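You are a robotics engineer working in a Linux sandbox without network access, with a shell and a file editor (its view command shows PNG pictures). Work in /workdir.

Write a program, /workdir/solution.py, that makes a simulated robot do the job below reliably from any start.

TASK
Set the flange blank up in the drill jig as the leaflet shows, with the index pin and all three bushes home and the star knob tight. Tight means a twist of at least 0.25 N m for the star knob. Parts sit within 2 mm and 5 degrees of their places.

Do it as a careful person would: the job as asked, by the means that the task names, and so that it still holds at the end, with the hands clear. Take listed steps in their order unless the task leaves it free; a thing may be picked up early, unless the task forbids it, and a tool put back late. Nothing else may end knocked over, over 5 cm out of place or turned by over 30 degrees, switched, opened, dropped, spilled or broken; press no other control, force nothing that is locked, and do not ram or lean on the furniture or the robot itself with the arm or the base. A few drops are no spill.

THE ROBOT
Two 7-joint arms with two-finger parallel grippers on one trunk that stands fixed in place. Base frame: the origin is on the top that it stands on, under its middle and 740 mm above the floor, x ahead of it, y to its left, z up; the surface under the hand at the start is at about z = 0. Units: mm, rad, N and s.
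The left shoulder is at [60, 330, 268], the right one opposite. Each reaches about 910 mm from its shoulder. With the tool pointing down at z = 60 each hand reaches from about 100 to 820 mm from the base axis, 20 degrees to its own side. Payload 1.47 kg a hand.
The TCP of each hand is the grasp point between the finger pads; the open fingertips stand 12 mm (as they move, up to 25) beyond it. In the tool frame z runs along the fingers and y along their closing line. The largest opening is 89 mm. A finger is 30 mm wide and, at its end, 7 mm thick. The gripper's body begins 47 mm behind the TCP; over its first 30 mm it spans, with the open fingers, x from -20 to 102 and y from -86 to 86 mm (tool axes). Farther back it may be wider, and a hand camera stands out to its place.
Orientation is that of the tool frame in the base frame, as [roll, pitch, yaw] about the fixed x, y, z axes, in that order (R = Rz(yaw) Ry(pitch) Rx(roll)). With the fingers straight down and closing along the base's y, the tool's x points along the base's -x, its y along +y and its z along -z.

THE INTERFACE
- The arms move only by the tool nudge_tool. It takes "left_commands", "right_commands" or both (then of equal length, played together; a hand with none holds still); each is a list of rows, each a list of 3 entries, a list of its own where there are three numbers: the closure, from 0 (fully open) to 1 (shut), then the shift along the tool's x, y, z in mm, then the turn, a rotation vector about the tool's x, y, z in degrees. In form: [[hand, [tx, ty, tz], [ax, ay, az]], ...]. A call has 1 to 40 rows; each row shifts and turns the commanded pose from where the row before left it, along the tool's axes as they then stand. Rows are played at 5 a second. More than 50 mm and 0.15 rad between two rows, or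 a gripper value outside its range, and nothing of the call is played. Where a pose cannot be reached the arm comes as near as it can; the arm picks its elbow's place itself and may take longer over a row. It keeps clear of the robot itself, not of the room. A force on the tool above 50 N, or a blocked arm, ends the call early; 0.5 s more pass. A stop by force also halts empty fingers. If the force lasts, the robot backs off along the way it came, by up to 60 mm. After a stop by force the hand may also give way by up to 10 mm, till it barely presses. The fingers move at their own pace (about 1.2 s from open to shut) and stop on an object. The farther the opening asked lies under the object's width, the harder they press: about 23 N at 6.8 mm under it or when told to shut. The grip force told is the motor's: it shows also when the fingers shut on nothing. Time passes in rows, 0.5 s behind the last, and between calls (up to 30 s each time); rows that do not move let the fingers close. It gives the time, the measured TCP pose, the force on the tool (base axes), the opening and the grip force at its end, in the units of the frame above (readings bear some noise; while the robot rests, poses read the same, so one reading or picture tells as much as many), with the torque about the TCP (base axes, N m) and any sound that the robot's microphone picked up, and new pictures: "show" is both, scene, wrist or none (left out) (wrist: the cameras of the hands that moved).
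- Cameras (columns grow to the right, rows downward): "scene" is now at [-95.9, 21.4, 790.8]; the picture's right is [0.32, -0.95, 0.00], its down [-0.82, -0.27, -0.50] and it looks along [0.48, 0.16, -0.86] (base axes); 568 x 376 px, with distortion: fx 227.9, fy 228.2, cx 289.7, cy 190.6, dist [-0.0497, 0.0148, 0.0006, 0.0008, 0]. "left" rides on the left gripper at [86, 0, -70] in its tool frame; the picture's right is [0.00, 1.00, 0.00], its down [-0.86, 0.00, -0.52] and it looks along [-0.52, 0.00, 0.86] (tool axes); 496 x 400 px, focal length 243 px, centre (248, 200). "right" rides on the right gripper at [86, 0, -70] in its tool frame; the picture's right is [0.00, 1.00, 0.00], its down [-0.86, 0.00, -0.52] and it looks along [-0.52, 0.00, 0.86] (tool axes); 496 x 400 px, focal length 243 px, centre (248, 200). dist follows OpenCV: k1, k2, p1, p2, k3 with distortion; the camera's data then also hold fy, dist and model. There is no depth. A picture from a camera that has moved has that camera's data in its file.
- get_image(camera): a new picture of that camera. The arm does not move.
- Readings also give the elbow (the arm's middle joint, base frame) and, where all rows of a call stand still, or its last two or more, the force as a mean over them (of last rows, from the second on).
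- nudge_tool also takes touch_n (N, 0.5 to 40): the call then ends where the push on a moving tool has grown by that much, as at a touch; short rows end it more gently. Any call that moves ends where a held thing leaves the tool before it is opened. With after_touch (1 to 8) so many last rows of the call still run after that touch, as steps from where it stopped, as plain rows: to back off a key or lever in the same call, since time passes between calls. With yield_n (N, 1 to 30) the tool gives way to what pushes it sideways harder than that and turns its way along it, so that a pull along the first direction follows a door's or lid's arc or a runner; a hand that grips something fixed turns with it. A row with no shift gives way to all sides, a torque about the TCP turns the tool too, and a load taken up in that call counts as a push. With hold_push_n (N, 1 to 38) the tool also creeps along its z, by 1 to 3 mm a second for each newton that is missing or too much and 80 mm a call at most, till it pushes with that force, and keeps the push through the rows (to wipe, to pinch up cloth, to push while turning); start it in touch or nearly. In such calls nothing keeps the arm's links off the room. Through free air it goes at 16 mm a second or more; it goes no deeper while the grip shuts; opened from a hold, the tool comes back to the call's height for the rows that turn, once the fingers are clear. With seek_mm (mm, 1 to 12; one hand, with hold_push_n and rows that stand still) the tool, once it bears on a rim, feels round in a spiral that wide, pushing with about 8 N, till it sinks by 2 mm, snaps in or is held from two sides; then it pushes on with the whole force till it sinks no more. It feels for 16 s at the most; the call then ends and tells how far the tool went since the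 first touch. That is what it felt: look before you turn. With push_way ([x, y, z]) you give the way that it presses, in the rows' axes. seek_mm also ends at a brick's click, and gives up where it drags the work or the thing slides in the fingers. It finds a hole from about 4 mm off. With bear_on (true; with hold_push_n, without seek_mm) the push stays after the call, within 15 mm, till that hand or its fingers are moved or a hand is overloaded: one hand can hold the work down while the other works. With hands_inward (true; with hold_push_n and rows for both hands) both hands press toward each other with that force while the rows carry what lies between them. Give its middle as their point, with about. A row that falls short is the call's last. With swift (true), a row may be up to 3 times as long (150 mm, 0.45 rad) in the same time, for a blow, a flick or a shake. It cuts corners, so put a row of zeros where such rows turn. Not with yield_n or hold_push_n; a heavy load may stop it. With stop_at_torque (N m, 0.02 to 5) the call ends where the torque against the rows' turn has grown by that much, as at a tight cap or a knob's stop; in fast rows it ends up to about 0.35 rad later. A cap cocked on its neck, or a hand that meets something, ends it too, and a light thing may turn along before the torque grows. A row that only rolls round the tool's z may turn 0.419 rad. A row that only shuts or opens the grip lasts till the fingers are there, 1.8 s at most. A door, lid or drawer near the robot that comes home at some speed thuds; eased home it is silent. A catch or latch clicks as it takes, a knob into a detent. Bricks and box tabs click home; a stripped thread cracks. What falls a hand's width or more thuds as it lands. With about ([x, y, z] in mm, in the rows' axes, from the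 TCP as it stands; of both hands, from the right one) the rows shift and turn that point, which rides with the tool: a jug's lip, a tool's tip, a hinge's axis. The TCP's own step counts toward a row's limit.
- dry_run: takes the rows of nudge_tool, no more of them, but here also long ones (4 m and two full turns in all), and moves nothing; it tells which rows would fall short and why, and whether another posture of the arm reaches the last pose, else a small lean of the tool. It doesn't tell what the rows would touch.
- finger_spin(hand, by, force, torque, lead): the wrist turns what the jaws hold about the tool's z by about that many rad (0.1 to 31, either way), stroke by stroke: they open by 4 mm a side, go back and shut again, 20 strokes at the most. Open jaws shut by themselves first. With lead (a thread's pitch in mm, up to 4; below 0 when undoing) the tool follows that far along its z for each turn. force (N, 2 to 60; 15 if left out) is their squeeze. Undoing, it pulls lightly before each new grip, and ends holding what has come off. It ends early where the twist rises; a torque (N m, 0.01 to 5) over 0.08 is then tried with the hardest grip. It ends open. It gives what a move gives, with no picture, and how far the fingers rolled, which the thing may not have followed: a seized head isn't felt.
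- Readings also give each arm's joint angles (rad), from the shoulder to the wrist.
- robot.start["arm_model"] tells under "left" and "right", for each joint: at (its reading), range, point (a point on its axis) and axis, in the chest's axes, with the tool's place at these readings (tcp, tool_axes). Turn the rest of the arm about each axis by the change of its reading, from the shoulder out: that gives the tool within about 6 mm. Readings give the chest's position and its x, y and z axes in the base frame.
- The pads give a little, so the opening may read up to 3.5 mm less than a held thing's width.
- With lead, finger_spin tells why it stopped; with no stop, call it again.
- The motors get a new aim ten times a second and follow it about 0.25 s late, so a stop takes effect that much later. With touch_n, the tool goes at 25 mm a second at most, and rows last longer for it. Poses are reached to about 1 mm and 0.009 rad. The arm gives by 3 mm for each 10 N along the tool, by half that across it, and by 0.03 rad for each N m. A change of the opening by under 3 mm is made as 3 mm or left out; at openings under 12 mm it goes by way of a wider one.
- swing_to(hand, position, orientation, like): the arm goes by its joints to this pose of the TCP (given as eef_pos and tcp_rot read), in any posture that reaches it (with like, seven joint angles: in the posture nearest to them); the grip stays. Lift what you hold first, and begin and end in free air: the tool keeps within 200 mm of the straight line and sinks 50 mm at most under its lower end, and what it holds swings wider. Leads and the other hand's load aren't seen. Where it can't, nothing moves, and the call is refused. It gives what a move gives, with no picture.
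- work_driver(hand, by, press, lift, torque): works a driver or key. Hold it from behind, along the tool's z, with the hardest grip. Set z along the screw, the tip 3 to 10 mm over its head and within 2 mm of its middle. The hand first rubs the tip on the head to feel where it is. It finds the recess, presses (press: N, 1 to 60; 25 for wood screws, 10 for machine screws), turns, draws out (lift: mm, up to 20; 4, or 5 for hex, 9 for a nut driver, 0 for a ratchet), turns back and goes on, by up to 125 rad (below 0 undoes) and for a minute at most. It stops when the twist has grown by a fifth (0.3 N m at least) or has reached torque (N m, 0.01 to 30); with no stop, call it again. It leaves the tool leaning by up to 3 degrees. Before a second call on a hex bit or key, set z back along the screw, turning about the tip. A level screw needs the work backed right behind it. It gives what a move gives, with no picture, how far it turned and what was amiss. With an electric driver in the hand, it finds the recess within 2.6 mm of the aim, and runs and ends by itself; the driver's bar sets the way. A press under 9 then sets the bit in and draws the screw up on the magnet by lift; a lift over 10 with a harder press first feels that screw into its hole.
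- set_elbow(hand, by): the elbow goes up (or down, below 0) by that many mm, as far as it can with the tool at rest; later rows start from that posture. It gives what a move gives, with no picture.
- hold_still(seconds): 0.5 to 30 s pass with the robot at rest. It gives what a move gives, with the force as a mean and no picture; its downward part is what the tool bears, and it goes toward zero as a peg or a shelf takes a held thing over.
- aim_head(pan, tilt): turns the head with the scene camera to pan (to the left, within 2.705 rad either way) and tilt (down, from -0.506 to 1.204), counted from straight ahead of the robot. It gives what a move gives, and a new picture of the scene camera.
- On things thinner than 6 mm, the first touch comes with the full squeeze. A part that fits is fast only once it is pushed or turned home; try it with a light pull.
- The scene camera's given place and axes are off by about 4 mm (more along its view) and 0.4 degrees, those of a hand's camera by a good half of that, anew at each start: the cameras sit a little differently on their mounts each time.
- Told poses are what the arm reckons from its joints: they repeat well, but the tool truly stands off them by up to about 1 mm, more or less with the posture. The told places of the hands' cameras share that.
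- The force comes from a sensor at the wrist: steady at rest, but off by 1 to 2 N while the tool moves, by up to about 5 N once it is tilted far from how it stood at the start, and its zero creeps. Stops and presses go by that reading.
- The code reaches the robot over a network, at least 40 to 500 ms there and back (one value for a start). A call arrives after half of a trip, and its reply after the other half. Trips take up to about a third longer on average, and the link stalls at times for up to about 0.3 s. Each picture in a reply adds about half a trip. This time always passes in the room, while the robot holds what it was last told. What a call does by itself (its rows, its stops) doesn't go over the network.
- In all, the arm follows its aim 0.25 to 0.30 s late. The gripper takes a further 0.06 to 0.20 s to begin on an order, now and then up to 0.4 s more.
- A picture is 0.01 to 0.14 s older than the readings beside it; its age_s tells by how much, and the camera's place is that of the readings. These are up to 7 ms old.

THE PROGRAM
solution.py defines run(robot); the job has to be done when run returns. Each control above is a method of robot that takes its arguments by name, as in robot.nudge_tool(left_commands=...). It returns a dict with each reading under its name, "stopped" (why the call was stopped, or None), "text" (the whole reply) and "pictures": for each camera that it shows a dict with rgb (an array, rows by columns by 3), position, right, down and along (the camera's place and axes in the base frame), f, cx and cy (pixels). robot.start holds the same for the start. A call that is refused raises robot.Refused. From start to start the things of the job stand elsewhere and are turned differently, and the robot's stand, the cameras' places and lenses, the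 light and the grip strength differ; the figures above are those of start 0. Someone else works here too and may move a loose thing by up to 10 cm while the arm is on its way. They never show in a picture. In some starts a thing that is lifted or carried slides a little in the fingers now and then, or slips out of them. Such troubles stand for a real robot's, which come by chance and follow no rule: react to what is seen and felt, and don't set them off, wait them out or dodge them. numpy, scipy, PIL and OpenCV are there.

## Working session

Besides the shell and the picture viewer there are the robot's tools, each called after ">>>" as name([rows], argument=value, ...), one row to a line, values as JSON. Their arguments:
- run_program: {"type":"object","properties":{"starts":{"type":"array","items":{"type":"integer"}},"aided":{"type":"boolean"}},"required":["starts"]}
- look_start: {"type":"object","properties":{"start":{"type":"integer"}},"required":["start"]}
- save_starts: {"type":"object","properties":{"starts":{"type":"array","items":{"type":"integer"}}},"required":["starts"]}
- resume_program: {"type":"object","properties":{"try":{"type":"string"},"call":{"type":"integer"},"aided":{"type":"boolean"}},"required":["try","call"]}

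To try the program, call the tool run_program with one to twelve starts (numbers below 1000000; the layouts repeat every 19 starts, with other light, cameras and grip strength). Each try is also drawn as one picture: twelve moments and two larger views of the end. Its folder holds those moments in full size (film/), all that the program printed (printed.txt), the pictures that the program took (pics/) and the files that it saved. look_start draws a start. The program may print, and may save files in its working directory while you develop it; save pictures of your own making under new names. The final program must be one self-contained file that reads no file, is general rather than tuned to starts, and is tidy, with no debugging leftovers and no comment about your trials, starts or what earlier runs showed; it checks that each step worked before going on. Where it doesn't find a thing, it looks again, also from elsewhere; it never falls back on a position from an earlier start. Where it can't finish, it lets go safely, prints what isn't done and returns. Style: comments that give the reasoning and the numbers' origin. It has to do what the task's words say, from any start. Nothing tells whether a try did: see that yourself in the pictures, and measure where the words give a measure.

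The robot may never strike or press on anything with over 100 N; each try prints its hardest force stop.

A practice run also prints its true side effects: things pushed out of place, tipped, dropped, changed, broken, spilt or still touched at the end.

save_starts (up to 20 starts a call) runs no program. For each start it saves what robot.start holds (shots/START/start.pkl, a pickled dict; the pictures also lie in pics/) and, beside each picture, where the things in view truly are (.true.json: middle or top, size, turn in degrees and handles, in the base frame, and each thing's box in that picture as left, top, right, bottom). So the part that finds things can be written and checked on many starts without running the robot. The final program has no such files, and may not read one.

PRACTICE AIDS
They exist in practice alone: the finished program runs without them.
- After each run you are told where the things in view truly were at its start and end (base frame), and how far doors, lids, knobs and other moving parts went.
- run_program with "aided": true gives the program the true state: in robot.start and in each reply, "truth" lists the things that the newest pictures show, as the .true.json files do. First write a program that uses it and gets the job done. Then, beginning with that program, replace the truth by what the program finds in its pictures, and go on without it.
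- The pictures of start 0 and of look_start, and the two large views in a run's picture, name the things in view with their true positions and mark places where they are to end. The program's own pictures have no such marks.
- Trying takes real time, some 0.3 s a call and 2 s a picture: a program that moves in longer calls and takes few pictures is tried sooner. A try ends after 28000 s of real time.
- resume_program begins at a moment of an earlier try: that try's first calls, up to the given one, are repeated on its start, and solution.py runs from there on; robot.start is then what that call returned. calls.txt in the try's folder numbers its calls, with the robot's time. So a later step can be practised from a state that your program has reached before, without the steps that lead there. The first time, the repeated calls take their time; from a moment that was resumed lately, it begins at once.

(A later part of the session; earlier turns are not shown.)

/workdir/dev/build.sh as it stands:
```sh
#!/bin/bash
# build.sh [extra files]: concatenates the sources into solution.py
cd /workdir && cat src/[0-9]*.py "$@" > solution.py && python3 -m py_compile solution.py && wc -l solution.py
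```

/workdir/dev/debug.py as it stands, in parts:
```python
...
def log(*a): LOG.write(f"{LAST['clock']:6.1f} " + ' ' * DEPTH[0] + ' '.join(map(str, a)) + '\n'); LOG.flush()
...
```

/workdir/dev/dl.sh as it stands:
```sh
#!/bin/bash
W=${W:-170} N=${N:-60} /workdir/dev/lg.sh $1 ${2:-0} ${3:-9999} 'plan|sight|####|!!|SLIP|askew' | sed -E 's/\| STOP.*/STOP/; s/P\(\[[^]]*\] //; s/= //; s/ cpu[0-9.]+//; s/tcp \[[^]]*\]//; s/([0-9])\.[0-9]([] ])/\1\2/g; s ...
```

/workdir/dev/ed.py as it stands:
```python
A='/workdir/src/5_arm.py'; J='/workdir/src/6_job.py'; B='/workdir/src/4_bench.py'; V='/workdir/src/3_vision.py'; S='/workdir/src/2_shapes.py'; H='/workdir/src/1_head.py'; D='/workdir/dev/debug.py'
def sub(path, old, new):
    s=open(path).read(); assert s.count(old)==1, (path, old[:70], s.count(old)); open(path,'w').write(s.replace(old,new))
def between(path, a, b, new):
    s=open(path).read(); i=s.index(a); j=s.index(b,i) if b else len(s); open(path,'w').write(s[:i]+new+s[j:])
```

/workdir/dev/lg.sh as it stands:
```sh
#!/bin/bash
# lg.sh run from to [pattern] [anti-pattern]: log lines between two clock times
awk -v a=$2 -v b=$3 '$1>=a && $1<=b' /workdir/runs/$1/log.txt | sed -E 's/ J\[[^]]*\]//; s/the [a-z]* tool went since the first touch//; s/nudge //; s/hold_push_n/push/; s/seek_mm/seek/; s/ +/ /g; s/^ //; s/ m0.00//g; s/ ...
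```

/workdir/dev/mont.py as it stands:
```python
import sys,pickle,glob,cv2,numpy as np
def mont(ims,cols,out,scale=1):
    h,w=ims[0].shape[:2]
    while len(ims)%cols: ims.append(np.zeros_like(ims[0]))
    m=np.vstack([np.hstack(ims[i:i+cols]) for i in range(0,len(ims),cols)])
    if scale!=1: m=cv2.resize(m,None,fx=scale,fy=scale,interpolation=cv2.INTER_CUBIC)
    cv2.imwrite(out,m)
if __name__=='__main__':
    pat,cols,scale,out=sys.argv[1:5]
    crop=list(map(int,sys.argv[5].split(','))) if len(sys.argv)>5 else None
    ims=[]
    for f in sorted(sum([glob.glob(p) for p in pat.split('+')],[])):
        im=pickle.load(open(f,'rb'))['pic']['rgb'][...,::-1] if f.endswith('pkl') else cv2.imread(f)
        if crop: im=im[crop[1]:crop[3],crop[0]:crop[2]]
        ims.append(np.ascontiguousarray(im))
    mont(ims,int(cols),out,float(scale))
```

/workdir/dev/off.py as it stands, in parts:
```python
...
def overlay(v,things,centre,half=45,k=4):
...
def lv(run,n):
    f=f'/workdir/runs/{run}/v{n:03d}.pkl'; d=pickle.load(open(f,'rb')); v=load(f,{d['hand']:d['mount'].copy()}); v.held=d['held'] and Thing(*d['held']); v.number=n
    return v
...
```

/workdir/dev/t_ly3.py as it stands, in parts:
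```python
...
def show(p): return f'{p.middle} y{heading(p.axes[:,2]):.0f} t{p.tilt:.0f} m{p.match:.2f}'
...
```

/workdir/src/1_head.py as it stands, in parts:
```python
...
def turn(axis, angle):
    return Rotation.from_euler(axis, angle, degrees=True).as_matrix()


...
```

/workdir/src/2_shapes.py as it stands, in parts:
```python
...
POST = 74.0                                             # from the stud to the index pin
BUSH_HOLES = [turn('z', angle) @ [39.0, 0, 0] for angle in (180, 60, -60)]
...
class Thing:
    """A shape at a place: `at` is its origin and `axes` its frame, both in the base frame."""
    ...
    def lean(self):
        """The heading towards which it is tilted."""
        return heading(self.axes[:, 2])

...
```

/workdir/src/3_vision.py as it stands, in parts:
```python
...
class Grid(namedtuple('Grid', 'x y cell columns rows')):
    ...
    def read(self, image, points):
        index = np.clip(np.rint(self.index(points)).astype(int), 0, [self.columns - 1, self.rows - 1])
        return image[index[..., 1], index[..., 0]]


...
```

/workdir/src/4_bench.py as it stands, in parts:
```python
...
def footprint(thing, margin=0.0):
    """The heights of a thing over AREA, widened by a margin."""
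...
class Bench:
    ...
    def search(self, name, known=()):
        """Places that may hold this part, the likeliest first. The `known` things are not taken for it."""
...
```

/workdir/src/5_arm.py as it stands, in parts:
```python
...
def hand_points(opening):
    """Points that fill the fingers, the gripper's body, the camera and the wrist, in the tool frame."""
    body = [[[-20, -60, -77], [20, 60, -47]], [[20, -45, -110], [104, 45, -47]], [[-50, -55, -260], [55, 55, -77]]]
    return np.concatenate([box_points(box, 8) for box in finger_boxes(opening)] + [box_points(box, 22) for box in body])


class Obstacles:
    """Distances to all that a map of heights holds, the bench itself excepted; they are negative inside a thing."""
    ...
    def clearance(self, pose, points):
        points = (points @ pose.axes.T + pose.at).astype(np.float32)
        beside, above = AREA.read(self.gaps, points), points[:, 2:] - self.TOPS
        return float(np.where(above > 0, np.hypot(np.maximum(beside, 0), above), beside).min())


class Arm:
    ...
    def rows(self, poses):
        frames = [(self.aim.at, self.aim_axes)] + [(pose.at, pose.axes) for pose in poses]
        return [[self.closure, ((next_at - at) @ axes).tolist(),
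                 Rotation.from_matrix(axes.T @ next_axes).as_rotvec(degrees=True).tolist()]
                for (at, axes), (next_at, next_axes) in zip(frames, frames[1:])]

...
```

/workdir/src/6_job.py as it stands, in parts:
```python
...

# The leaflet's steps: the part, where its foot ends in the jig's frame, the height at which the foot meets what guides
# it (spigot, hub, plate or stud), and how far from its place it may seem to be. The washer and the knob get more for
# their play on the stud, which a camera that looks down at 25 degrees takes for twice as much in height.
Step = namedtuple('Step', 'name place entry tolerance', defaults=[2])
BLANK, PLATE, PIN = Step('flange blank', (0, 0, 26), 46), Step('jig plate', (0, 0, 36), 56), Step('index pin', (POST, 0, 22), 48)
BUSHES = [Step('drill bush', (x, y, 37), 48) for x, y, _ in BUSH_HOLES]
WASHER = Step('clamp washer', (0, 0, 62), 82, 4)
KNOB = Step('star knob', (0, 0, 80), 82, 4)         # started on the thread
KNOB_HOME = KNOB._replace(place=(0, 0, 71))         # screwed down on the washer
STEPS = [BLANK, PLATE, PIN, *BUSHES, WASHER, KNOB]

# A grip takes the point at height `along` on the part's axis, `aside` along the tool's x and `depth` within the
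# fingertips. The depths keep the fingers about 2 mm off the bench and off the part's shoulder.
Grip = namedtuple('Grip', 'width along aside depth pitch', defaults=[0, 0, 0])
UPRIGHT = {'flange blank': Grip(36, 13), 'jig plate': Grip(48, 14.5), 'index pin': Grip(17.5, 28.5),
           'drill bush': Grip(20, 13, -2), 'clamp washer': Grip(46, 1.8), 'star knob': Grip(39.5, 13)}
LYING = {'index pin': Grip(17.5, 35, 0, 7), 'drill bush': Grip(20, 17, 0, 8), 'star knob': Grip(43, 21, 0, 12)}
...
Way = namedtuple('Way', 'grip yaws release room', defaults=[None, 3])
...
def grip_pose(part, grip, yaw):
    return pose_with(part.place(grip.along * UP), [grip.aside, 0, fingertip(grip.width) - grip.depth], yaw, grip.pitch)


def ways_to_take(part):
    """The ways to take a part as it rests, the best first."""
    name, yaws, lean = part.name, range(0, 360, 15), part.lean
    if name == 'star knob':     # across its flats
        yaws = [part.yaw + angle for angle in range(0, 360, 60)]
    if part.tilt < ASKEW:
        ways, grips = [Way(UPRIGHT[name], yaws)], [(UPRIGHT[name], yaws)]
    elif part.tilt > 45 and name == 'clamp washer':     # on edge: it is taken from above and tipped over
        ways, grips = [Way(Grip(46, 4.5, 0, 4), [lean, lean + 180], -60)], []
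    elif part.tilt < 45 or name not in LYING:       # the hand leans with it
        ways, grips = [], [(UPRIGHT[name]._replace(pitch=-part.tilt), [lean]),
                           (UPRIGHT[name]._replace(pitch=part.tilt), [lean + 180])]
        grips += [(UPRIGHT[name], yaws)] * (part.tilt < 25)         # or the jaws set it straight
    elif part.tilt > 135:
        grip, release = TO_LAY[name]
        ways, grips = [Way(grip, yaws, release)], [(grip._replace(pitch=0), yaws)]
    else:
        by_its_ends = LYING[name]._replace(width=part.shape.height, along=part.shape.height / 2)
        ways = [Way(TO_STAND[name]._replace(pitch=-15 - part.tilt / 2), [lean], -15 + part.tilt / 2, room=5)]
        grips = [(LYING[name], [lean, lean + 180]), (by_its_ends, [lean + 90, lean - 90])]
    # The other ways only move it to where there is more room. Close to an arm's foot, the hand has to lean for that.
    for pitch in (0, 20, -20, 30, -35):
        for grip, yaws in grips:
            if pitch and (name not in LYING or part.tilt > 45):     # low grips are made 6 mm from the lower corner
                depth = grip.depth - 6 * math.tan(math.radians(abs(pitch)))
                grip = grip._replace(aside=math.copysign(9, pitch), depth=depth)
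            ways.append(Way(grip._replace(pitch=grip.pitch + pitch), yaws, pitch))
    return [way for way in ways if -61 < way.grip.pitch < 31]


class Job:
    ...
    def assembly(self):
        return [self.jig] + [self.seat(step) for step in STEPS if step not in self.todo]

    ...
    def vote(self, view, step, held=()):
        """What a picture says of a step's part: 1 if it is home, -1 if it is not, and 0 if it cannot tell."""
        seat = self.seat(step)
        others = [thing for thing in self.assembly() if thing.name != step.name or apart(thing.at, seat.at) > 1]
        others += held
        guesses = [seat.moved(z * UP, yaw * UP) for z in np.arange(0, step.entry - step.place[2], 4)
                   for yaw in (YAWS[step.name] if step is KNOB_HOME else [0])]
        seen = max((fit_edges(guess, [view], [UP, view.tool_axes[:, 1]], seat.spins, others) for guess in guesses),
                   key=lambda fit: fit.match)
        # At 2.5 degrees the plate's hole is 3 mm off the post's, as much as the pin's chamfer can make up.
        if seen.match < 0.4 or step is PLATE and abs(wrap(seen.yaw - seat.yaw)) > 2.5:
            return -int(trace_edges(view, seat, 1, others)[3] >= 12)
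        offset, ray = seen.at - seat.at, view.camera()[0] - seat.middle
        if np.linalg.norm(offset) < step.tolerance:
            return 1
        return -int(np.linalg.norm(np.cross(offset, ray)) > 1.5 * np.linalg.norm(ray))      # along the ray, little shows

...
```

View /workdir/pics/a.png

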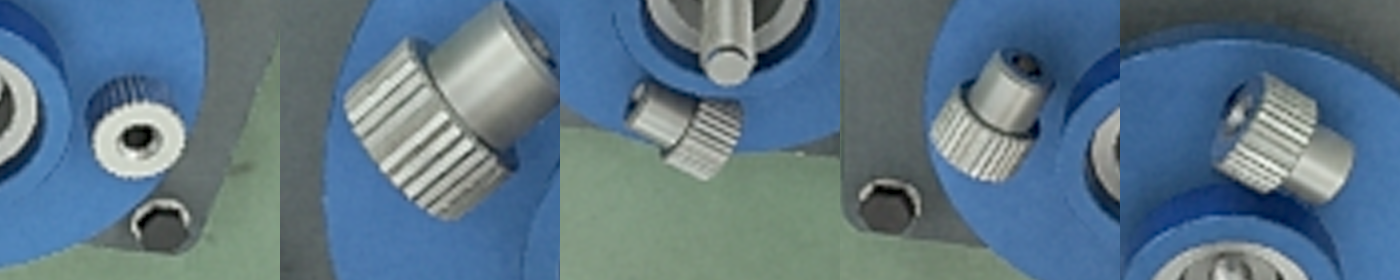

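```bash
cd /workdir; N=12 W=330 dev/lg.sh 028_start108 843 861 '.' 'vote|look'; N=8 W=230 dev/lg.sh 028_start108 879 899 '.' 'vote|look'; N=8 W=230 dev/lg.sh 028_start108 1200 1212 '.' 'vote|look'; cat > dev/t_a.py <<'E'
exec(open('/workdir/dev/off.py').read())
for n in (141,142,153,154):
    v=lv('028_start108',n); print(n,[(t['name'][-5:],t['centre'],t['tilt'],t['yaw']) for t in v.truth if t['name'] in ('jig plate','flange blank','index pin')])
E
python3 dev/t_a.py; cat runs/02[7]*/log.txt | grep 'is_home True' | sed -E 's/.*<([a-z]+) .* m([0-9]\.[0-9]).*/\1 \2/' | sort | uniq -c | awk '{printf "%s:%s=%s ", $2,$3,$1}'
```

```text
843.6 . R 1 [321.2 -243.8 38.3] w19.9 F[0.0 0.4 0.2] 
843.6 = fetch R cpu2.8
843.6 > insert R bush
848.3 . R 20 [359.7 32.9 150.0] w19.9 F[-0.1 0.4 -0.3] 
849.3 = check_grip <bush [-3.1 0.4 38.1] y-75.2 t179.6> tcp [359.9 32.4 150.1] TRUE [357 31 124] y-169.0 t1 
849.3 fit (v138) <plate [390.4 49.7 36.0] y-90.3 m0.98> moved [-0.6 0.3 0.0]
850.8 . R 4 [359.3 32.0 91.5] w19.9 F[-0.2 0.3 -0.1] 
853.4 . R 10 {push: 8, yield_n: 2} [360.0 33.2 87.2] a[-0.1 -0.5 -150.2] w19.9 F[-1.1 -1.0 7.8] 
858.2 . R 3 {push: 8, seek: 4} [359.4 30.1 87.1] a[0.1 -1.0 -150.2] w19.9 F[-0.1 0.5 -0.2] =[-0.5, -3.0, 0.1] | STOP row 3 (right hand): the force on the tool passed its limit at 50 N 
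860.8 . R 10 {push: 14, yield_n: 2} [359.9 30.8 86.4] a[0.6 -2.2 -150.2] w19.9 F[-0.7 -0.6 12.8] 
860.8 !! insert the drill bush does not go in
879.9 . R 8 [359.3 31.2 150.0] w19.9 F[-0.1 0.4 -0.2] 
880.7 = check_grip <bush [-2.5 0.5 37.5] y60.1 t179.7> tcp [358.2 31.2 149.8] TRUE [356 30 124] y-165.0 t0 
880.7 fit (v141) <plate [390.9 49.8 36.0] y-90.3 m0.97> moved [0.4 0.2 0.0]
882.2 . R 4 [358.3 31.9 89.8] w19.9 F[-0.4 0.4 -0.3] 
884.8 . R 10 {push: 8, yield_n: 2} [358.1 31.9 84.4] a[0.4 -0.1 -150.5] w19.9 F[-0.3 -0.2 5.8] 
892.4 . R 3 {push: 8, seek: 4} [358.2 29.3 84.6] a[0.8 -0.7 -149.7] w19.9 F[-0.1 1.0 0.5] =[-0.1, -2.5, 0.3] | STOP row 3 (right hand): it sank and bears again, or is held from two sides
895.1 . R 10 {push: 14, yield_n: 2} [358.2 30.8 79.7] a[0.9 -0.8 -149.5] w19.9 F[-1.9 -1.6 15.1] 
896.7 . R 1 [358.0 30.7 79.5] w35.5 F[-0.2 0.4 0.0] 
1203.4 . R 18 [359.3 30.7 150.2] w19.5 F[0.2 0.1 -0.5] 
1204.2 = check_grip <bush [-1.7 -0.2 38.0] y-75.0 t179.9> tcp [358.8 30.7 150.2] TRUE [356 30 124] y-153.0 t1 
1204.2 fit (v187) <plate [390.8 50.0 36.0] y-90.3 m0.89> moved [0.3 -0.3 0.0]
1205.7 . R 4 [359.0 30.6 90.6] w19.5 F[0.2 0.1 -0.4] 
1208.3 . R 10 {push: 8, yield_n: 2} [358.0 31.0 74.7] a[0.0 -0.1 -150.3] w19.5 F[-1.1 1.1 5.4] 
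1209.9 . R 1 [358.0 31.0 74.5] w35.9 F[0.4 0.1 0.0] 
1210.9 . R 2 [358.6 30.6 117.7] w35.9 F[0.4 0.5 0.2] 
1211.7 fit (v188) <plate [390.5 49.4 36.0] y-90.3 m0.83> moved [-0.5 0.4 0.0]
141 [('blank', [390.0, 50.0, 41.0], 0, 50.0), ('plate', [390.0, 34.0, 49.0], 0, -90.0), ('x pin', [390.0, -24.0, 44.0], 0, 65.0)]
142 [('blank', [390.0, 50.0, 41.0], 0, 50.0), ('plate', [390.0, 33.0, 49.0], 0, -90.0), ('x pin', [390.0, -24.0, 44.0], 0, 72.0)]
153 [('blank', [390.0, 50.0, 41.0], 0, 50.0), ('plate', [390.0, 33.0, 49.0], 0, -90.0), ('x pin', [390.0, -24.0, 44.0], 0, 72.0)]
154 [('blank', [390.0, 50.0, 41.0], 0, 45.0), ('plate', [390.0, 33.0, 49.0], 0, -90.0), ('x pin', [390.0, -24.0, 44.0], 0, 75.0)]
blank:0.8=1 blank:0.9=9 bush:0.4=2 bush:0.5=1 bush:0.6=2 bush:0.7=3 bush:0.8=7 bush:0.9=3 bush:1.0=102 knob:0.4=1 knob:0.5=5 knob:0.6=4 pin:0.9=3 pin:1.0=57 plate:0.7=3 plate:0.8=6 plate:0.9=1 washer:0.6=2 washer:0.8=1 washer:0.9=3 washer:1.0=4 
```

```bash
cd /workdir; cat > dev/t_ins.py <<'E'
import re,sys,glob,collections
import numpy as np
C=collections.Counter(); rows=[]
for f in [f for p in sys.argv[1:] for f in sorted(glob.glob(f'/workdir/runs/{p}/log.txt'))]:
    L=open(f).read()
    for m in re.finditer(r'> insert +(\w) (\w+)\n((?:.*\n)*?)(?=.*(?:look v\d+.*\n.*(?:fit|is_home|vote)|!!|tighten|advance))',L): pass
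    lines=L.split('\n')
    for i,l in enumerate(lines):
        m=re.search(r'> insert +(\w) (\w+)',l)
        if not m: continue
        blk=[]
        for k in lines[i+1:i+16]:
            if re.search(r'vote|is_home|> ',k): break
            blk.append(k)
        P=[k for k in blk if 'hold_push_n' in k]
        if not P: continue
        z=[float(re.search(r'\} \[\S+ \S+ (\S+)\]',k)[1]) for k in P]; seek=any('seek_mm' in k for k in P); fail=any('does not go in' in k for k in blk)
        C[m[2],len(P),seek,fail]+=1
        g=re.search(r'check_grip +<\w+ \[(\S+) (\S+) (\S+)\]',' '.join(blk)); F=re.search(r'F\[(\S+) (\S+) ',P[0])
        if m[2]=='bush' and (seek or fail): rows.append(f"{f.split('/')[-2][2:]} {l.split()[0]} {m[1]} held{g.groups()} z{z} F{F.groups()} {'FAIL'*fail}".replace("'",''))
for k in sorted(C): print(k,C[k])
print(*rows[:30],sep='\n')
E
python3 dev/t_ins.py '022*' '026_start[134]*' '026_start28' '027*' '028*'
```

```text
(no output)
```

```bash
cd /workdir; sed -i '/for m in re.finditer/d' dev/t_ins.py; sed -i 's/^    L=open(f).read()$/    L=open(f).read()/' dev/t_ins.py; grep -m2 '> insert' runs/027_start26/log.txt | cat -A | cut -c1-80; python3 - <<'E'
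s=open('/workdir/dev/t_ins.py').read().replace("r'> insert +(\\w) (\\w+)'","r'> insert +(\\w) +(\\w+)'").replace("r'vote|is_home|> '","r'vote|is_home|\\d +> '")
open('/workdir/dev/t_ins.py','w').write(s)
E
python3 dev/t_ins.py '022*' '026_start[134]*' '026_start28' '027*' '028*'
```

```text
  86.9   > insert  L blank$
 111.0   > insert  L plate$
('blank', 1, False, False) 30
('bush', 1, False, False) 88
('bush', 2, False, False) 1
('bush', 2, True, False) 3
('bush', 3, True, False) 3
('bush', 3, True, True) 1
('knob', 1, False, False) 23
('knob', 2, True, False) 2
('knob', 3, True, True) 1
('pin', 1, False, False) 29
('pin', 2, False, False) 2
('plate', 1, False, False) 29
('plate', 2, False, False) 2
('washer', 1, False, False) 25
('washer', 2, False, False) 1
('washer', 2, True, False) 1
2_start12 230.2 R held(-1.9, 0.5, 37.9) z[84.6, 79.6, 76.4] F(-1.7, -0.4) 
2_start33 231.6 L held(-0.7, 1.9, 38.1) z[84.2, 73.3] F(-0.6, 0.6) 
6_start43 1013.5 L held(-1.7, -1.2, 38.2) z[87.9, 76.3] F(-0.4, 1.1) 
7_start100 181.6 L held(-0.4, 1.0, 38.6) z[84.3, 73.5] F(-0.4, -0.7) 
8_start108 843.6 R held(-3.1, 0.4, 38.1) z[87.2, 87.1, 86.4] F(-1.1, -1.0) FAIL
8_start108 877.7 R held(-2.5, 0.5, 37.5) z[84.4, 84.6, 79.7] F(-0.3, -0.2) 
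8_start108 959.8 R held(-3.0, 0.4, 37.6) z[86.6, 79.2, 75.3] F(-1.9, -1.1) 
```

```bash
cd /workdir; grep -E 'askew|!!' runs/028_start106/log.txt | tail -8 | sed -E 's/ +/ /g' | cut -c1-170; N=14 dev/dl.sh 028_start107 90 200; N=99 dev/dl.sh 028_start49 600 1300 | grep -E '!!|askew|###' | cut -c1-120; cat > dev/t_a.py <<'E'
exec(open('/workdir/dev/off.py').read())
import re
L=open('runs/028_start106/log.txt').read(); ns=[int(x) for x in re.findall(r'v(\d+)',re.findall(r'askew \(([^)]*)\)',L)[-1])]
ims=[overlay(lv('028_start106',n),[],(306,128,26),half=70,k=2) for n in ns]
L=open('runs/028_start107/log.txt').read(); ns=[int(x) for x in re.findall(r'v(\d+)',re.findall(r'askew \(([^)]*)\)',L)[-1])]
ims+=[overlay(lv('028_start107',n),[],(244,105,20),half=140,k=1) for n in ns[:2]]
cv2.imwrite('pics/a.png',np.hstack(ims))
E
python3 dev/t_a.py
```

```text
1244.5 askew (v219 v220 v221 v222) <bush [315.3 117.9 26.1] y134.0 t93.7 m0.55> mid [307.3 126.2 25.3] lean134 floor15 TRUE [306 128 26] y-141.0 t90
1244.5 !! fetch no hand can get at the drill bush
1308.4 askew (v231 v232 v233 v234) <bush [317.0 118.6 28.2] y142.6 t99.2 m0.52> mid [308.0 125.5 26.3] lean143 floor15 TRUE [306 128 26] y-141.0 t90
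1308.4 !! fetch no hand can get at the drill bush
1369.7 askew (v243 v244 v245 v246) <bush [316.0 118.7 26.7] y139.3 t96.7 m0.55> mid [307.3 126.2 25.3] lean139 floor14 TRUE [306 128 26] y-141.0 t90
1369.7 !! fetch no hand can get at the drill bush
1427.0 askew (v255 v256 v257 v258) <bush [316.0 118.7 27.0] y139.3 t96.7 m0.60> mid [307.3 126.2 25.7] lean139 floor14 TRUE [306 128 26] y-141.0 t90
1427.0 !! fetch no hand can get at the drill bush
120 plan (R W(w36 p0 rNone) y30 p0) 58) 
138 plan (R W(w36 p0 rNone) y-150 p0) 58) 
141 sight <blank [241 102 0] m0.86> TRUE [244 105 15] y54 t180 
144 sight <blank [244 105 20] m0.61> TRUE [244 105 15] y54 t180 
144 plan (R W(w36 p0 rNone) y-150 p0) 58) 
147 sight <blank [244 105 20] m0.90> TRUE [244 105 15] y54 t180 
149 sight <blank [244 105 20] m0.65> TRUE [244 105 15] y54 t180 
154 !! pick no get the flange blank
178 askew 32 <blank m0.92> mid [244 105 34] lean0 floor19 TRUE [244 105 15] y54 t180
178 plan (R W(w36 p0 rNone) y30 p0) 58) 
188 !! pick no get the flange blank
669 #### DROPPED drill bush [15 -14 150] TRUE [327 186 74] y166 t0
669 !! fit dropped on purpose
744 !! fetch no hand can get at the drill bush
757 !! fetch the drill bush was not found
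809 askew 130 <bush y-0 t4 m0.63> mid [328 183 72] lean116 floor60 TRUE [327 186 74] y166 t0
845 #### DROPPED drill bush [79 31 150] TRUE [374 181 48] y49 t0
845 !! fit dropped on purpose
899 !! set_down the drill bush slipped out of the fingers
947 !! sight the drill bush does not stand as it did
965 askew 157 <bush y162 t125 m0.56> mid [550 6 43] lean163 floor28 TRUE [510 143 12] y-178 t180
965 !! fetch the drill bush was not found
1017 !! sight the drill bush does not stand as it did
1034 askew 169 <bush y-4 t58 m0.66> mid [531 26 79] lean-5 floor67 TRUE [510 143 12] y-178 t180
1034 !! fetch the drill bush was not found
1170 #### DROPPED clamp washer [-1 -13 150] TRUE [181 258 5] y-102 t0
1171 !! fit dropped on purpose
1293 #### DROPPED star knob [78 -1 150] TRUE [184 -77 14] y42 t180
1293 !! fit dropped on purpose
```

View /workdir/pics/a.png

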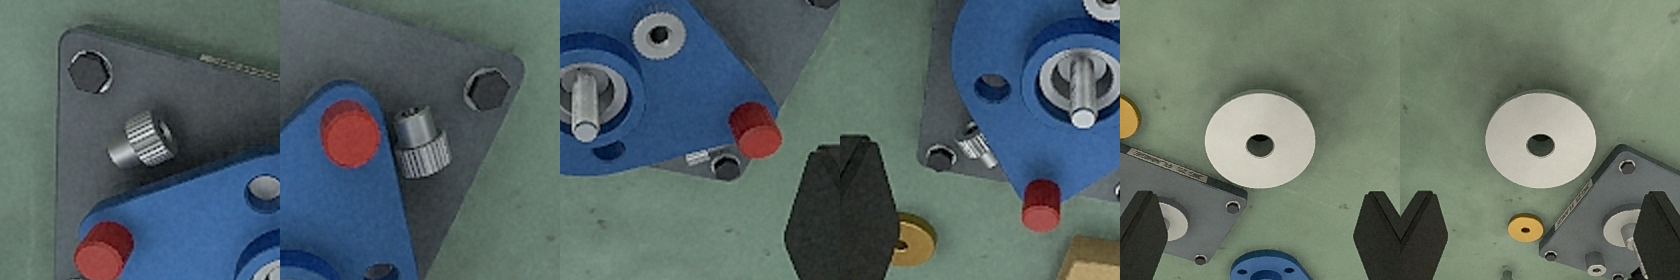

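```bash
cd /workdir; cat > dev/e1.py <<'E'
exec(open('/workdir/dev/ed.py').read())
between(J,"# The leaflet's steps: the part","# A grip takes the point",'''# The leaflet's steps: the part, where its foot ends in the jig's frame, the height at which the foot meets what guides
# it (spigot, hub, plate or stud), how far from its place it may seem to be, and the share of its edges that must show.
# The washer and the knob have play on the stud, which a camera that looks down at 25 degrees takes for twice as much in
# height; and the stud hides the washer's hole, while the knob is black on its own shadow.
Step = namedtuple('Step', 'name place entry tolerance match', defaults=[2, 0.75])
BLANK = Step('flange blank', (0, 0, 26), 46, match=0.6)
PLATE = Step('jig plate', (0, 0, 36), 56, match=0.6)
PIN = Step('index pin', (POST, 0, 22), 48)
BUSHES = [Step('drill bush', (x, y, 37), 48) for x, y, _ in BUSH_HOLES]
WASHER = Step('clamp washer', (0, 0, 62), 82, 4, 0.5)
KNOB = Step('star knob', (0, 0, 80), 82, 4, 0.4)        # started on the thread
KNOB_HOME = KNOB._replace(place=(0, 0, 71))             # screwed down on the washer
STEPS = [BLANK, PLATE, PIN, *BUSHES, WASHER, KNOB]

''')
sub(J,'''        if np.linalg.norm(offset) < step.tolerance:
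            return 1
''','''        if np.linalg.norm(offset) < step.tolerance:
            return int(seen.match >= step.match)
''')
between(J,"    # The other ways only move it","    return [way for way in ways",'''    # The other ways only move it to where there is more room. Beside another thing the fingers may have to take it 6 mm
    # from their edge, and close to an arm's foot the hand has to lean.
    for pitch, aside in ((0, 0), (20, 9), (-20, -9), (0, 9), (0, -9), (30, 9), (-35, -9)):
        for grip, yaws in grips:
            if aside and (not pitch or name not in LYING or part.tilt > 45):    # low grips use the lower corner
                grip = grip._replace(aside=aside, depth=grip.depth - 6 * math.tan(math.radians(abs(pitch))))
            ways.append(Way(grip._replace(pitch=grip.pitch + pitch), yaws, pitch))
''')
E
python3 dev/e1.py; python3 dev/t_vote.py '02[2678]*' | cut -c1-200; cat > dev/t_a.py <<'E'
exec(open('/workdir/dev/off.py').read())
job=Job.__new__(Job); job.jig=Thing('jig',[340,200,0],turn('z',-90)); job.todo=[BUSHES[2],WASHER,KNOB]; job.failed=[]
obs=Obstacles(np.max([footprint(t) for t in job.assembly()],axis=0))
part=Thing('drill bush',[316,118.7,27],turn('z',139)@turn('y',96.7))
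for w in ways_to_take(part):
    print(w.grip,[round(obs.clearance(grip_pose(part,w.grip,y),hand_points(w.grip.width+12)),1) for y in w.yaws])
E
python3 dev/t_a.py | cut -c1-130 | sed -E 's/([0-9]\.[0-9])[0-9]+/\1/g'
```

```text
clamp washer True {1: 42, 0: 0, -1: 0} []
clamp washer False {1: 1, 0: 0, -1: 176} [(71, '7:27', 88)]
clamp washerH True {1: 27, 0: 0, -1: 0} []
clamp washerH False {1: 0, 0: 0, -1: 4} []
drill bush True {1: 547, 0: 114, -1: 1} [(30, '7:27', 86)]
drill bush False {1: 0, 0: 130, -1: 111} []
index pin True {1: 277, 0: 19, -1: 0} []
index pin False {1: 0, 0: 0, -1: 5} []
jig plate True {1: 4, 0: 1, -1: 0} []
jig plate False {1: 0, 0: 0, -1: 0} []
star knob True {1: 82, 0: 0, -1: 0} []
star knob False {1: 0, 0: 4, -1: 215} []
Grip(width=20, along=17, aside=0, depth=8, pitch=0) [-19.3, -19.3]
Grip(width=23, along=11.5, aside=0, depth=8, pitch=0) [-8.2, -8.2]
Grip(width=20, along=17, aside=9, depth=5.8, pitch=20) [-18.1, -19.3]
Grip(width=23, along=11.5, aside=9, depth=5.8, pitch=20) [-11.1, -16.4]
Grip(width=20, along=17, aside=-9, depth=5.8, pitch=-20) [-19.3, -18.1]
Grip(width=23, along=11.5, aside=-9, depth=5.8, pitch=-20) [-16.4, -11.1]
Grip(width=20, along=17, aside=9, depth=8.0, pitch=0) [-15.2, -19.3]
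Grip(width=23, along=11.5, aside=9, depth=8.0, pitch=0) [-2.9, -15.2]
Grip(width=20, along=17, aside=-9, depth=8.0, pitch=0) [-19.3, -15.2]
Grip(width=23, along=11.5, aside=-9, depth=8.0, pitch=0) [-15.2, 1.3]
Grip(width=20, along=17, aside=9, depth=4.5, pitch=30) [-19.3, -15.2]
Grip(width=23, along=11.5, aside=9, depth=4.5, pitch=30) [-34.4, -13.9]
Grip(width=20, along=17, aside=-9, depth=3.7, pitch=-35) [-13.9, -19.3]
Grip(width=23, along=11.5, aside=-9, depth=3.7, pitch=-35) [-13.9, -13.9]
```

```bash
cd /workdir; dev/build.sh dev/debug.py; cp -r src dev/src_bak3
```

```text
1606 solution.py
```

>>> run_program(starts=[109,110,111,112,113,114,115,116,117,118,122,125], aided=true)

```text
start 109: the program ran to its end; ended at 611 s after 245 calls; force stops 0; side effects: none; picture: runs/029_start109/film.png
truly, at the start (base frame, mm): flange blank middle [191.0, 328.0, 15.0], turned -95.0 degrees; jig plate middle [440.0, 420.0, 13.0], turned -117.0 degrees; drill bush middle [654.0, -295.0, 12.0], turned -53.0 degrees; drill bush middle [331.0, 144.0, 12.0], turned -101.0 degrees; drill bush middle [179.0, -65.0, 12.0], turned -84.0 degrees; index pin middle [588.0, -378.0, 22.0], turned -120.0 degrees; clamp washer middle [343.0, -233.0, 5.0], turned 92.0 degrees; star knob middle [484.0, 45.0, 14.0], turned -12.0 degrees; bush block middle [460.0, -220.0, 11.0], turned -90.0 degrees; sealed tin middle [700.0, -480.0, 35.0], turned -102.0 degrees; flange jig leaflet middle [664.0, 42.0, 133.0], turned -91.0 degrees
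truly, at the end (base frame, mm): flange blank middle [390.0, 50.0, 41.0], turned -146.0 degrees; jig plate middle [390.0, 34.0, 49.0], turned -90.0 degrees; drill bush middle [391.0, 89.0, 48.0], turned 67.0 degrees; drill bush middle [356.0, 31.0, 48.0], turned -173.0 degrees; drill bush middle [424.0, 30.0, 48.0], turned -174.0 degrees; index pin middle [390.0, -24.0, 44.0], turned -75.0 degrees; clamp washer middle [390.0, 50.0, 67.0], turned 124.0 degrees; star knob middle [390.0, 50.0, 85.0], turned -48.0 degrees
Setback: the flange blank does not go in.
The jig is set up and the star knob is tight.
clock 611.2

start 110: the program ran to its end; ended at 561 s after 241 calls; force stops 0; side effects: none; picture: runs/029_start110/film.png
truly, at the start (base frame, mm): flange blank middle [262.0, 220.0, 15.0], turned 22.0 degrees; jig plate middle [452.0, 268.0, 13.0], turned -50.0 degrees; drill bush middle [238.0, -99.0, 12.0], turned 74.0 degrees; drill bush middle [244.0, 44.0, 12.0], turned -62.0 degrees; drill bush middle [385.0, -92.0, 12.0], turned -30.0 degrees; index pin middle [475.0, -29.0, 22.0], turned 71.0 degrees; clamp washer middle [201.0, -202.0, 5.0], turned -19.0 degrees; star knob middle [264.0, -11.0, 14.0], turned -160.0 degrees; bush block middle [460.0, -220.0, 11.0], turned -90.0 degrees; flange jig leaflet middle [660.0, 81.0, 133.0], turned -91.0 degrees
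truly, at the end (base frame, mm): flange blank middle [390.0, 50.0, 41.0], turned 7.0 degrees; jig plate middle [390.0, 34.0, 49.0], turned -90.0 degrees; drill bush middle [390.0, 89.0, 48.0], turned -78.0 degrees; drill bush middle [356.0, 31.0, 48.0], turned -4.0 degrees; index pin middle [390.0, -24.0, 44.0], turned 72.0 degrees; star knob middle [390.0, 50.0, 85.0], turned -111.0 degrees
Setback: the drill bush does not stand as it did.
The jig is set up and the star knob is tight.
clock 560.8

start 111: the program ran to its end; ended at 525 s after 215 calls; force stops 0; side effects: none; picture: runs/029_start111/film.png
truly, at the start (base frame, mm): flange blank middle [269.0, 149.0, 15.0], turned -18.0 degrees; jig plate middle [325.0, 365.0, 13.0], turned 128.0 degrees; drill bush middle [170.0, -93.0, 12.0], turned 76.0 degrees; drill bush middle [256.0, -52.0, 12.0], turned 92.0 degrees; drill bush middle [343.0, -99.0, 12.0], turned 123.0 degrees; index pin middle [207.0, -140.0, 22.0], turned 78.0 degrees; clamp washer middle [242.0, 40.0, 5.0], turned 108.0 degrees; star knob middle [469.0, -408.0, 14.0], turned -97.0 degrees; bush block middle [460.0, -220.0, 11.0], turned -90.0 degrees; flange jig leaflet middle [629.0, -73.0, 133.0], turned -97.0 degrees
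truly, at the end (base frame, mm): flange blank middle [390.0, 50.0, 41.0], turned -19.0 degrees; jig plate middle [390.0, 33.0, 49.0], turned -90.0 degrees; drill bush middle [390.0, 89.0, 48.0], turned -13.0 degrees; drill bush middle [356.0, 30.0, 48.0], turned -102.0 degrees; index pin middle [390.0, -24.0, 44.0], turned 109.0 degrees; clamp washer middle [390.0, 51.0, 66.0], turned 93.0 degrees; star knob middle [390.0, 50.0, 85.0], turned 69.0 degrees
Setback: the drill bush does not stand as it did.
The jig is set up and the star knob is tight.
clock 524.7

start 112: the program ran to its end; ended at 511 s after 221 calls; force stops 0; side effects: none; picture: runs/029_start112/film.png
truly, at the start (base frame, mm): flange blank middle [542.0, 573.0, 15.0], turned 64.0 degrees; jig plate middle [353.0, 391.0, 13.0], turned 100.0 degrees; drill bush middle [517.0, 150.0, 12.0], turned -91.0 degrees; drill bush middle [284.0, -116.0, 12.0], turned -174.0 degrees; drill bush middle [560.0, -267.0, 12.0], turned -53.0 degrees; index pin middle [348.0, 30.0, 22.0], turned -42.0 degrees; clamp washer middle [218.0, 32.0, 5.0], turned 18.0 degrees; star knob middle [564.0, -164.0, 14.0], turned -92.0 degrees; bush block middle [460.0, -70.0, 11.0], turned -90.0 degrees; flange jig leaflet middle [653.0, 253.0, 133.0], turned -82.0 degrees
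truly, at the end (base frame, mm): jig plate middle [390.0, 183.0, 49.0], turned -90.0 degrees; drill bush middle [356.0, 180.0, 48.0], turned 163.0 degrees; drill bush middle [424.0, 180.0, 48.0], turned 82.0 degrees; drill bush middle [390.0, 239.0, 48.0], turned 113.0 degrees; index pin middle [390.0, 126.0, 44.0], turned -26.0 degrees; clamp washer middle [390.0, 199.0, 66.0], turned 64.0 degrees; star knob middle [390.0, 200.0, 85.0], turned -101.0 degrees
The jig is set up and the star knob is tight.
clock 511.4

start 113: the program ran to its end; ended at 711 s after 342 calls; force stops 0; side effects: none; picture: runs/029_start113/film.png
truly, at the start (base frame, mm): flange blank middle [211.0, 195.0, 15.0], turned 148.0 degrees; jig plate middle [364.0, 441.0, 13.0], turned 97.0 degrees; drill bush middle [518.0, -151.0, 12.0], turned 26.0 degrees; drill bush middle [321.0, -36.0, 12.0], turned 168.0 degrees; drill bush middle [478.0, 10.0, 12.0], turned -134.0 degrees; clamp washer middle [440.0, 153.0, 5.0], turned 118.0 degrees; bush block middle [410.0, -170.0, 11.0], turned -90.0 degrees; flange jig leaflet middle [628.0, 103.0, 133.0], turned -92.0 degrees
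truly, at the end (base frame, mm): jig plate middle [340.0, 83.0, 49.0], turned -90.0 degrees; drill bush middle [340.0, 139.0, 48.0], turned -125.0 degrees; drill bush middle [374.0, 80.0, 48.0], turned -132.0 degrees; drill bush middle [307.0, 80.0, 48.0], turned -90.0 degrees; index pin middle [340.0, 26.0, 44.0], turned -83.0 degrees; clamp washer middle [341.0, 100.0, 66.0], turned 118.0 degrees
Setback: the index pin slipped out of the fingers.
Setback: the index pin is not where it was.
The jig is set up and the star knob is tight.
clock 710.5

start 114: the program ran to its end; ended at 725 s after 313 calls; force stops 0; side effects: none; picture: runs/029_start114/film.png
truly, at the start (base frame, mm): flange blank middle [253.0, 158.0, 15.0], turned -47.0 degrees; jig plate middle [443.0, 390.0, 13.0], turned -25.0 degrees; drill bush middle [584.0, -144.0, 12.0], turned 88.0 degrees; drill bush middle [495.0, -13.0, 10.0], turned 91.0 degrees; index pin middle [498.0, 77.0, 22.0], turned 100.0 degrees; clamp washer middle [480.0, 189.0, 5.0], turned 124.0 degrees; star knob middle [250.0, -93.0, 14.0], turned 124.0 degrees; bush block middle [441.0, -77.0, 11.0], turned -88.0 degrees; flange jig leaflet middle [668.0, 189.0, 133.0], turned -87.0 degrees; sealed tin middle [700.0, -380.0, 35.0], turned -102.0 degrees
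truly, at the end (base frame, mm): jig plate middle [390.0, 134.0, 49.0], turned -90.0 degrees; drill bush middle [390.0, 189.0, 48.0], turned -167.0 degrees; drill bush middle [356.0, 131.0, 48.0], turned -120.0 degrees; drill bush middle [424.0, 131.0, 48.0], turned 112.0 degrees; index pin middle [390.0, 76.0, 44.0], turned 101.0 degrees; clamp washer middle [389.0, 150.0, 66.0], turned 117.0 degrees; star knob middle [390.0, 150.0, 85.0], turned 108.0 degrees
Setback: the flange blank slipped out of the fingers.
Setback: the jig plate slipped out of the fingers.
Setback: the clamp washer slipped out of the fingers.
The jig is set up and the star knob is tight.
clock 724.5

start 115: the program ran to its end; ended at 517 s after 226 calls; force stops 0; side effects: none; picture: runs/029_start115/film.png
truly, at the start (base frame, mm): flange blank middle [208.0, 255.0, 15.0], turned 5.0 degrees; jig plate middle [363.0, 263.0, 13.0], turned -92.0 degrees; drill bush middle [462.0, 166.0, 12.0], turned 35.0 degrees; drill bush middle [272.0, -169.0, 12.0], turned 178.0 degrees; index pin middle [464.0, 6.0, 22.0], turned -34.0 degrees; star knob middle [520.0, -222.0, 14.0], turned -19.0 degrees; flange jig leaflet middle [627.0, 102.0, 133.0], turned -91.0 degrees; bush block middle [410.0, -170.0, 11.0], turned -90.0 degrees
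truly, at the end (base frame, mm): flange blank middle [340.0, 100.0, 41.0], turned -3.0 degrees; jig plate middle [340.0, 84.0, 49.0], turned -90.0 degrees; drill bush middle [373.0, 81.0, 48.0], turned 114.0 degrees; drill bush middle [340.0, 139.0, 48.0], turned 35.0 degrees; drill bush middle [306.0, 81.0, 48.0], turned 86.0 degrees; index pin middle [340.0, 26.0, 44.0], turned -48.0 degrees; clamp washer middle [340.0, 101.0, 66.0], turned 81.0 degrees
Setback: the drill bush does not stand as it did.
The jig is set up and the star knob is tight.
clock 517.0

start 116: the program ran to its end; ended at 489 s after 208 calls; force stops 0; side effects: none; picture: runs/029_start116/film.png
truly, at the start (base frame, mm): flange blank middle [483.0, 303.0, 15.0], turned 93.0 degrees; jig plate middle [439.0, 103.0, 13.0], turned -79.0 degrees; drill bush middle [598.0, -333.0, 12.0], turned -132.0 degrees; drill bush middle [466.0, -160.0, 12.0], turned 113.0 degrees; drill bush middle [471.0, -110.0, 12.0], turned 54.0 degrees; index pin middle [213.0, -402.0, 22.0], turned -141.0 degrees; clamp washer middle [330.0, -323.0, 5.0], turned 155.0 degrees; star knob middle [247.0, -145.0, 14.0], turned -83.0 degrees; flange jig leaflet middle [653.0, -16.0, 133.0], turned -94.0 degrees; bush block middle [460.0, -320.0, 11.0], turned -90.0 degrees
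truly, at the end (base frame, mm): flange blank middle [390.0, -50.0, 41.0], turned 48.0 degrees; jig plate middle [390.0, -66.0, 49.0], turned -90.0 degrees; drill bush middle [390.0, -11.0, 48.0], turned 67.0 degrees; drill bush middle [356.0, -69.0, 48.0], turned 176.0 degrees; index pin middle [390.0, -124.0, 44.0], turned -68.0 degrees; clamp washer middle [390.0, -50.0, 66.0], turned -160.0 degrees; star knob middle [390.0, -50.0, 85.0], turned 0.0 degrees
The jig is set up and the star knob is tight.
clock 488.8

start 117: the program ran to its end; ended at 628 s after 261 calls; force stops 0; side effects: none; picture: runs/029_start117/film.png
truly, at the start (base frame, mm): flange blank middle [244.0, 172.0, 15.0], turned 121.0 degrees; jig plate middle [392.0, 365.0, 13.0], turned 111.0 degrees; drill bush middle [311.0, -47.0, 12.0], turned -56.0 degrees; drill bush middle [285.0, -109.0, 12.0], turned 124.0 degrees; drill bush middle [479.0, 44.0, 12.0], turned 148.0 degrees; index pin middle [414.0, -83.0, 22.0], turned -179.0 degrees; clamp washer middle [260.0, -168.0, 5.0], turned -107.0 degrees; star knob middle [561.0, -253.0, 14.0], turned 21.0 degrees; bush block middle [460.0, -220.0, 11.0], turned -90.0 degrees; flange jig leaflet middle [670.0, 52.0, 133.0], turned -92.0 degrees
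truly, at the end (base frame, mm): flange blank middle [390.0, 50.0, 41.0], turned 121.0 degrees; jig plate middle [390.0, 33.0, 49.0], turned -90.0 degrees; drill bush middle [356.0, 30.0, 48.0], turned 49.0 degrees; drill bush middle [390.0, 89.0, 48.0], turned 50.0 degrees; drill bush middle [424.0, 30.0, 48.0], turned 118.0 degrees; index pin middle [390.0, -24.0, 44.0], turned 179.0 degrees; clamp washer middle [391.0, 50.0, 66.0], turned -94.0 degrees; star knob middle [390.0, 50.0, 85.0], turned 6.0 degrees
Setback: the flange blank slipped out of the fingers.
Setback: the clamp washer slipped out of the fingers.
The jig is set up and the star knob is tight.
clock 628.3

start 118: the program ran to its end; ended at 532 s after 229 calls; force stops 0; side effects: none; picture: runs/029_start118/film.png
truly, at the start (base frame, mm): flange blank middle [228.0, 294.0, 15.0], turned -88.0 degrees; jig plate middle [292.0, 522.0, 13.0], turned -155.0 degrees; drill bush middle [432.0, 152.0, 12.0], turned 168.0 degrees; drill bush middle [429.0, -233.0, 12.0], turned 74.0 degrees; clamp washer middle [417.0, 44.0, 5.0], turned -12.0 degrees; flange jig leaflet middle [576.0, 130.0, 133.0], turned -89.0 degrees; bush block middle [360.0, -120.0, 11.0], turned -90.0 degrees
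truly, at the end (base frame, mm): jig plate middle [290.0, 134.0, 49.0], turned -90.0 degrees; drill bush middle [256.0, 130.0, 48.0], turned 166.0 degrees; drill bush middle [323.0, 131.0, 48.0], turned -42.0 degrees; drill bush middle [290.0, 189.0, 48.0], turned -165.0 degrees; index pin middle [290.0, 76.0, 44.0], turned 34.0 degrees; clamp washer middle [291.0, 150.0, 66.0], turned -12.0 degrees; star knob middle [290.0, 150.0, 85.0], turned -20.0 degrees; chip brush middle [588.0, 625.0, 6.0], turned -72.0 degrees
Setback: the flange blank does not stand as it did.
Setback: the flange blank was not found.
The jig is set up and the star knob is tight.
clock 531.9

start 122: the program ran to its end; ended at 479 s after 198 calls; force stops 0; side effects: none; picture: runs/029_start122/film.png
truly, at the start (base frame, mm): flange blank middle [437.0, 318.0, 15.0], turned 34.0 degrees; jig plate middle [261.0, 502.0, 13.0], turned 178.0 degrees; drill bush middle [418.0, 142.0, 12.0], turned -143.0 degrees; drill bush middle [195.0, -107.0, 12.0], turned -167.0 degrees; drill bush middle [187.0, 204.0, 12.0], turned 60.0 degrees; index pin middle [498.0, 162.0, 22.0], turned -46.0 degrees; clamp washer middle [332.0, -159.0, 5.0], turned 99.0 degrees; star knob middle [288.0, -76.0, 14.0], turned 153.0 degrees; bush block middle [410.0, -70.0, 11.0], turned -90.0 degrees; flange jig leaflet middle [629.0, 200.0, 133.0], turned -90.0 degrees; chip brush middle [638.0, 675.0, 6.0], turned -72.0 degrees; sealed tin middle [650.0, -330.0, 35.0], turned -102.0 degrees
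truly, at the end (base frame, mm): flange blank middle [340.0, 200.0, 41.0], turned 5.0 degrees; jig plate middle [340.0, 184.0, 49.0], turned -90.0 degrees; drill bush middle [340.0, 239.0, 48.0], turned -54.0 degrees; drill bush middle [374.0, 181.0, 48.0], turned 132.0 degrees; drill bush middle [306.0, 181.0, 48.0], turned 28.0 degrees; index pin middle [340.0, 126.0, 44.0], turned -27.0 degrees; clamp washer middle [340.0, 201.0, 66.0], turned 129.0 degrees; star knob middle [340.0, 200.0, 85.0], turned 21.0 degrees
The jig is set up and the star knob is tight.
clock 479.1

start 125: the program ran to its end; ended at 618 s after 246 calls; force stops 1, the hardest at 50 N; side effects: none; picture: runs/029_start125/film.png
truly, at the start (base frame, mm): flange blank middle [274.0, 479.0, 15.0], turned -41.0 degrees; jig plate middle [433.0, 437.0, 13.0], turned -90.0 degrees; drill bush middle [494.0, -90.0, 12.0], turned -36.0 degrees; drill bush middle [482.0, 108.0, 12.0], turned 27.0 degrees; drill bush middle [211.0, 140.0, 12.0], turned -107.0 degrees; index pin middle [270.0, 1.0, 31.0], turned 145.0 degrees; clamp washer middle [267.0, 10.0, 5.0], turned -71.0 degrees; star knob middle [247.0, 281.0, 14.0], turned -111.0 degrees; flange jig leaflet middle [622.0, 210.0, 133.0], turned -91.0 degrees; bush block middle [410.0, -70.0, 11.0], turned -90.0 degrees; chip brush middle [638.0, 675.0, 6.0], turned -72.0 degrees
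truly, at the end (base frame, mm): jig plate middle [340.0, 184.0, 49.0], turned -90.0 degrees; drill bush middle [306.0, 181.0, 48.0], turned -82.0 degrees; drill bush middle [340.0, 239.0, 48.0], turned -63.0 degrees; drill bush middle [374.0, 181.0, 48.0], turned 163.0 degrees; index pin middle [340.0, 126.0, 44.0], turned 161.0 degrees; clamp washer middle [340.0, 200.0, 66.0], turned -71.0 degrees; star knob middle [340.0, 200.0, 85.0], turned 173.0 degrees
Setback: the drill bush does not stand as it did.
The jig is set up and the star knob is tight.
clock 617.8
```

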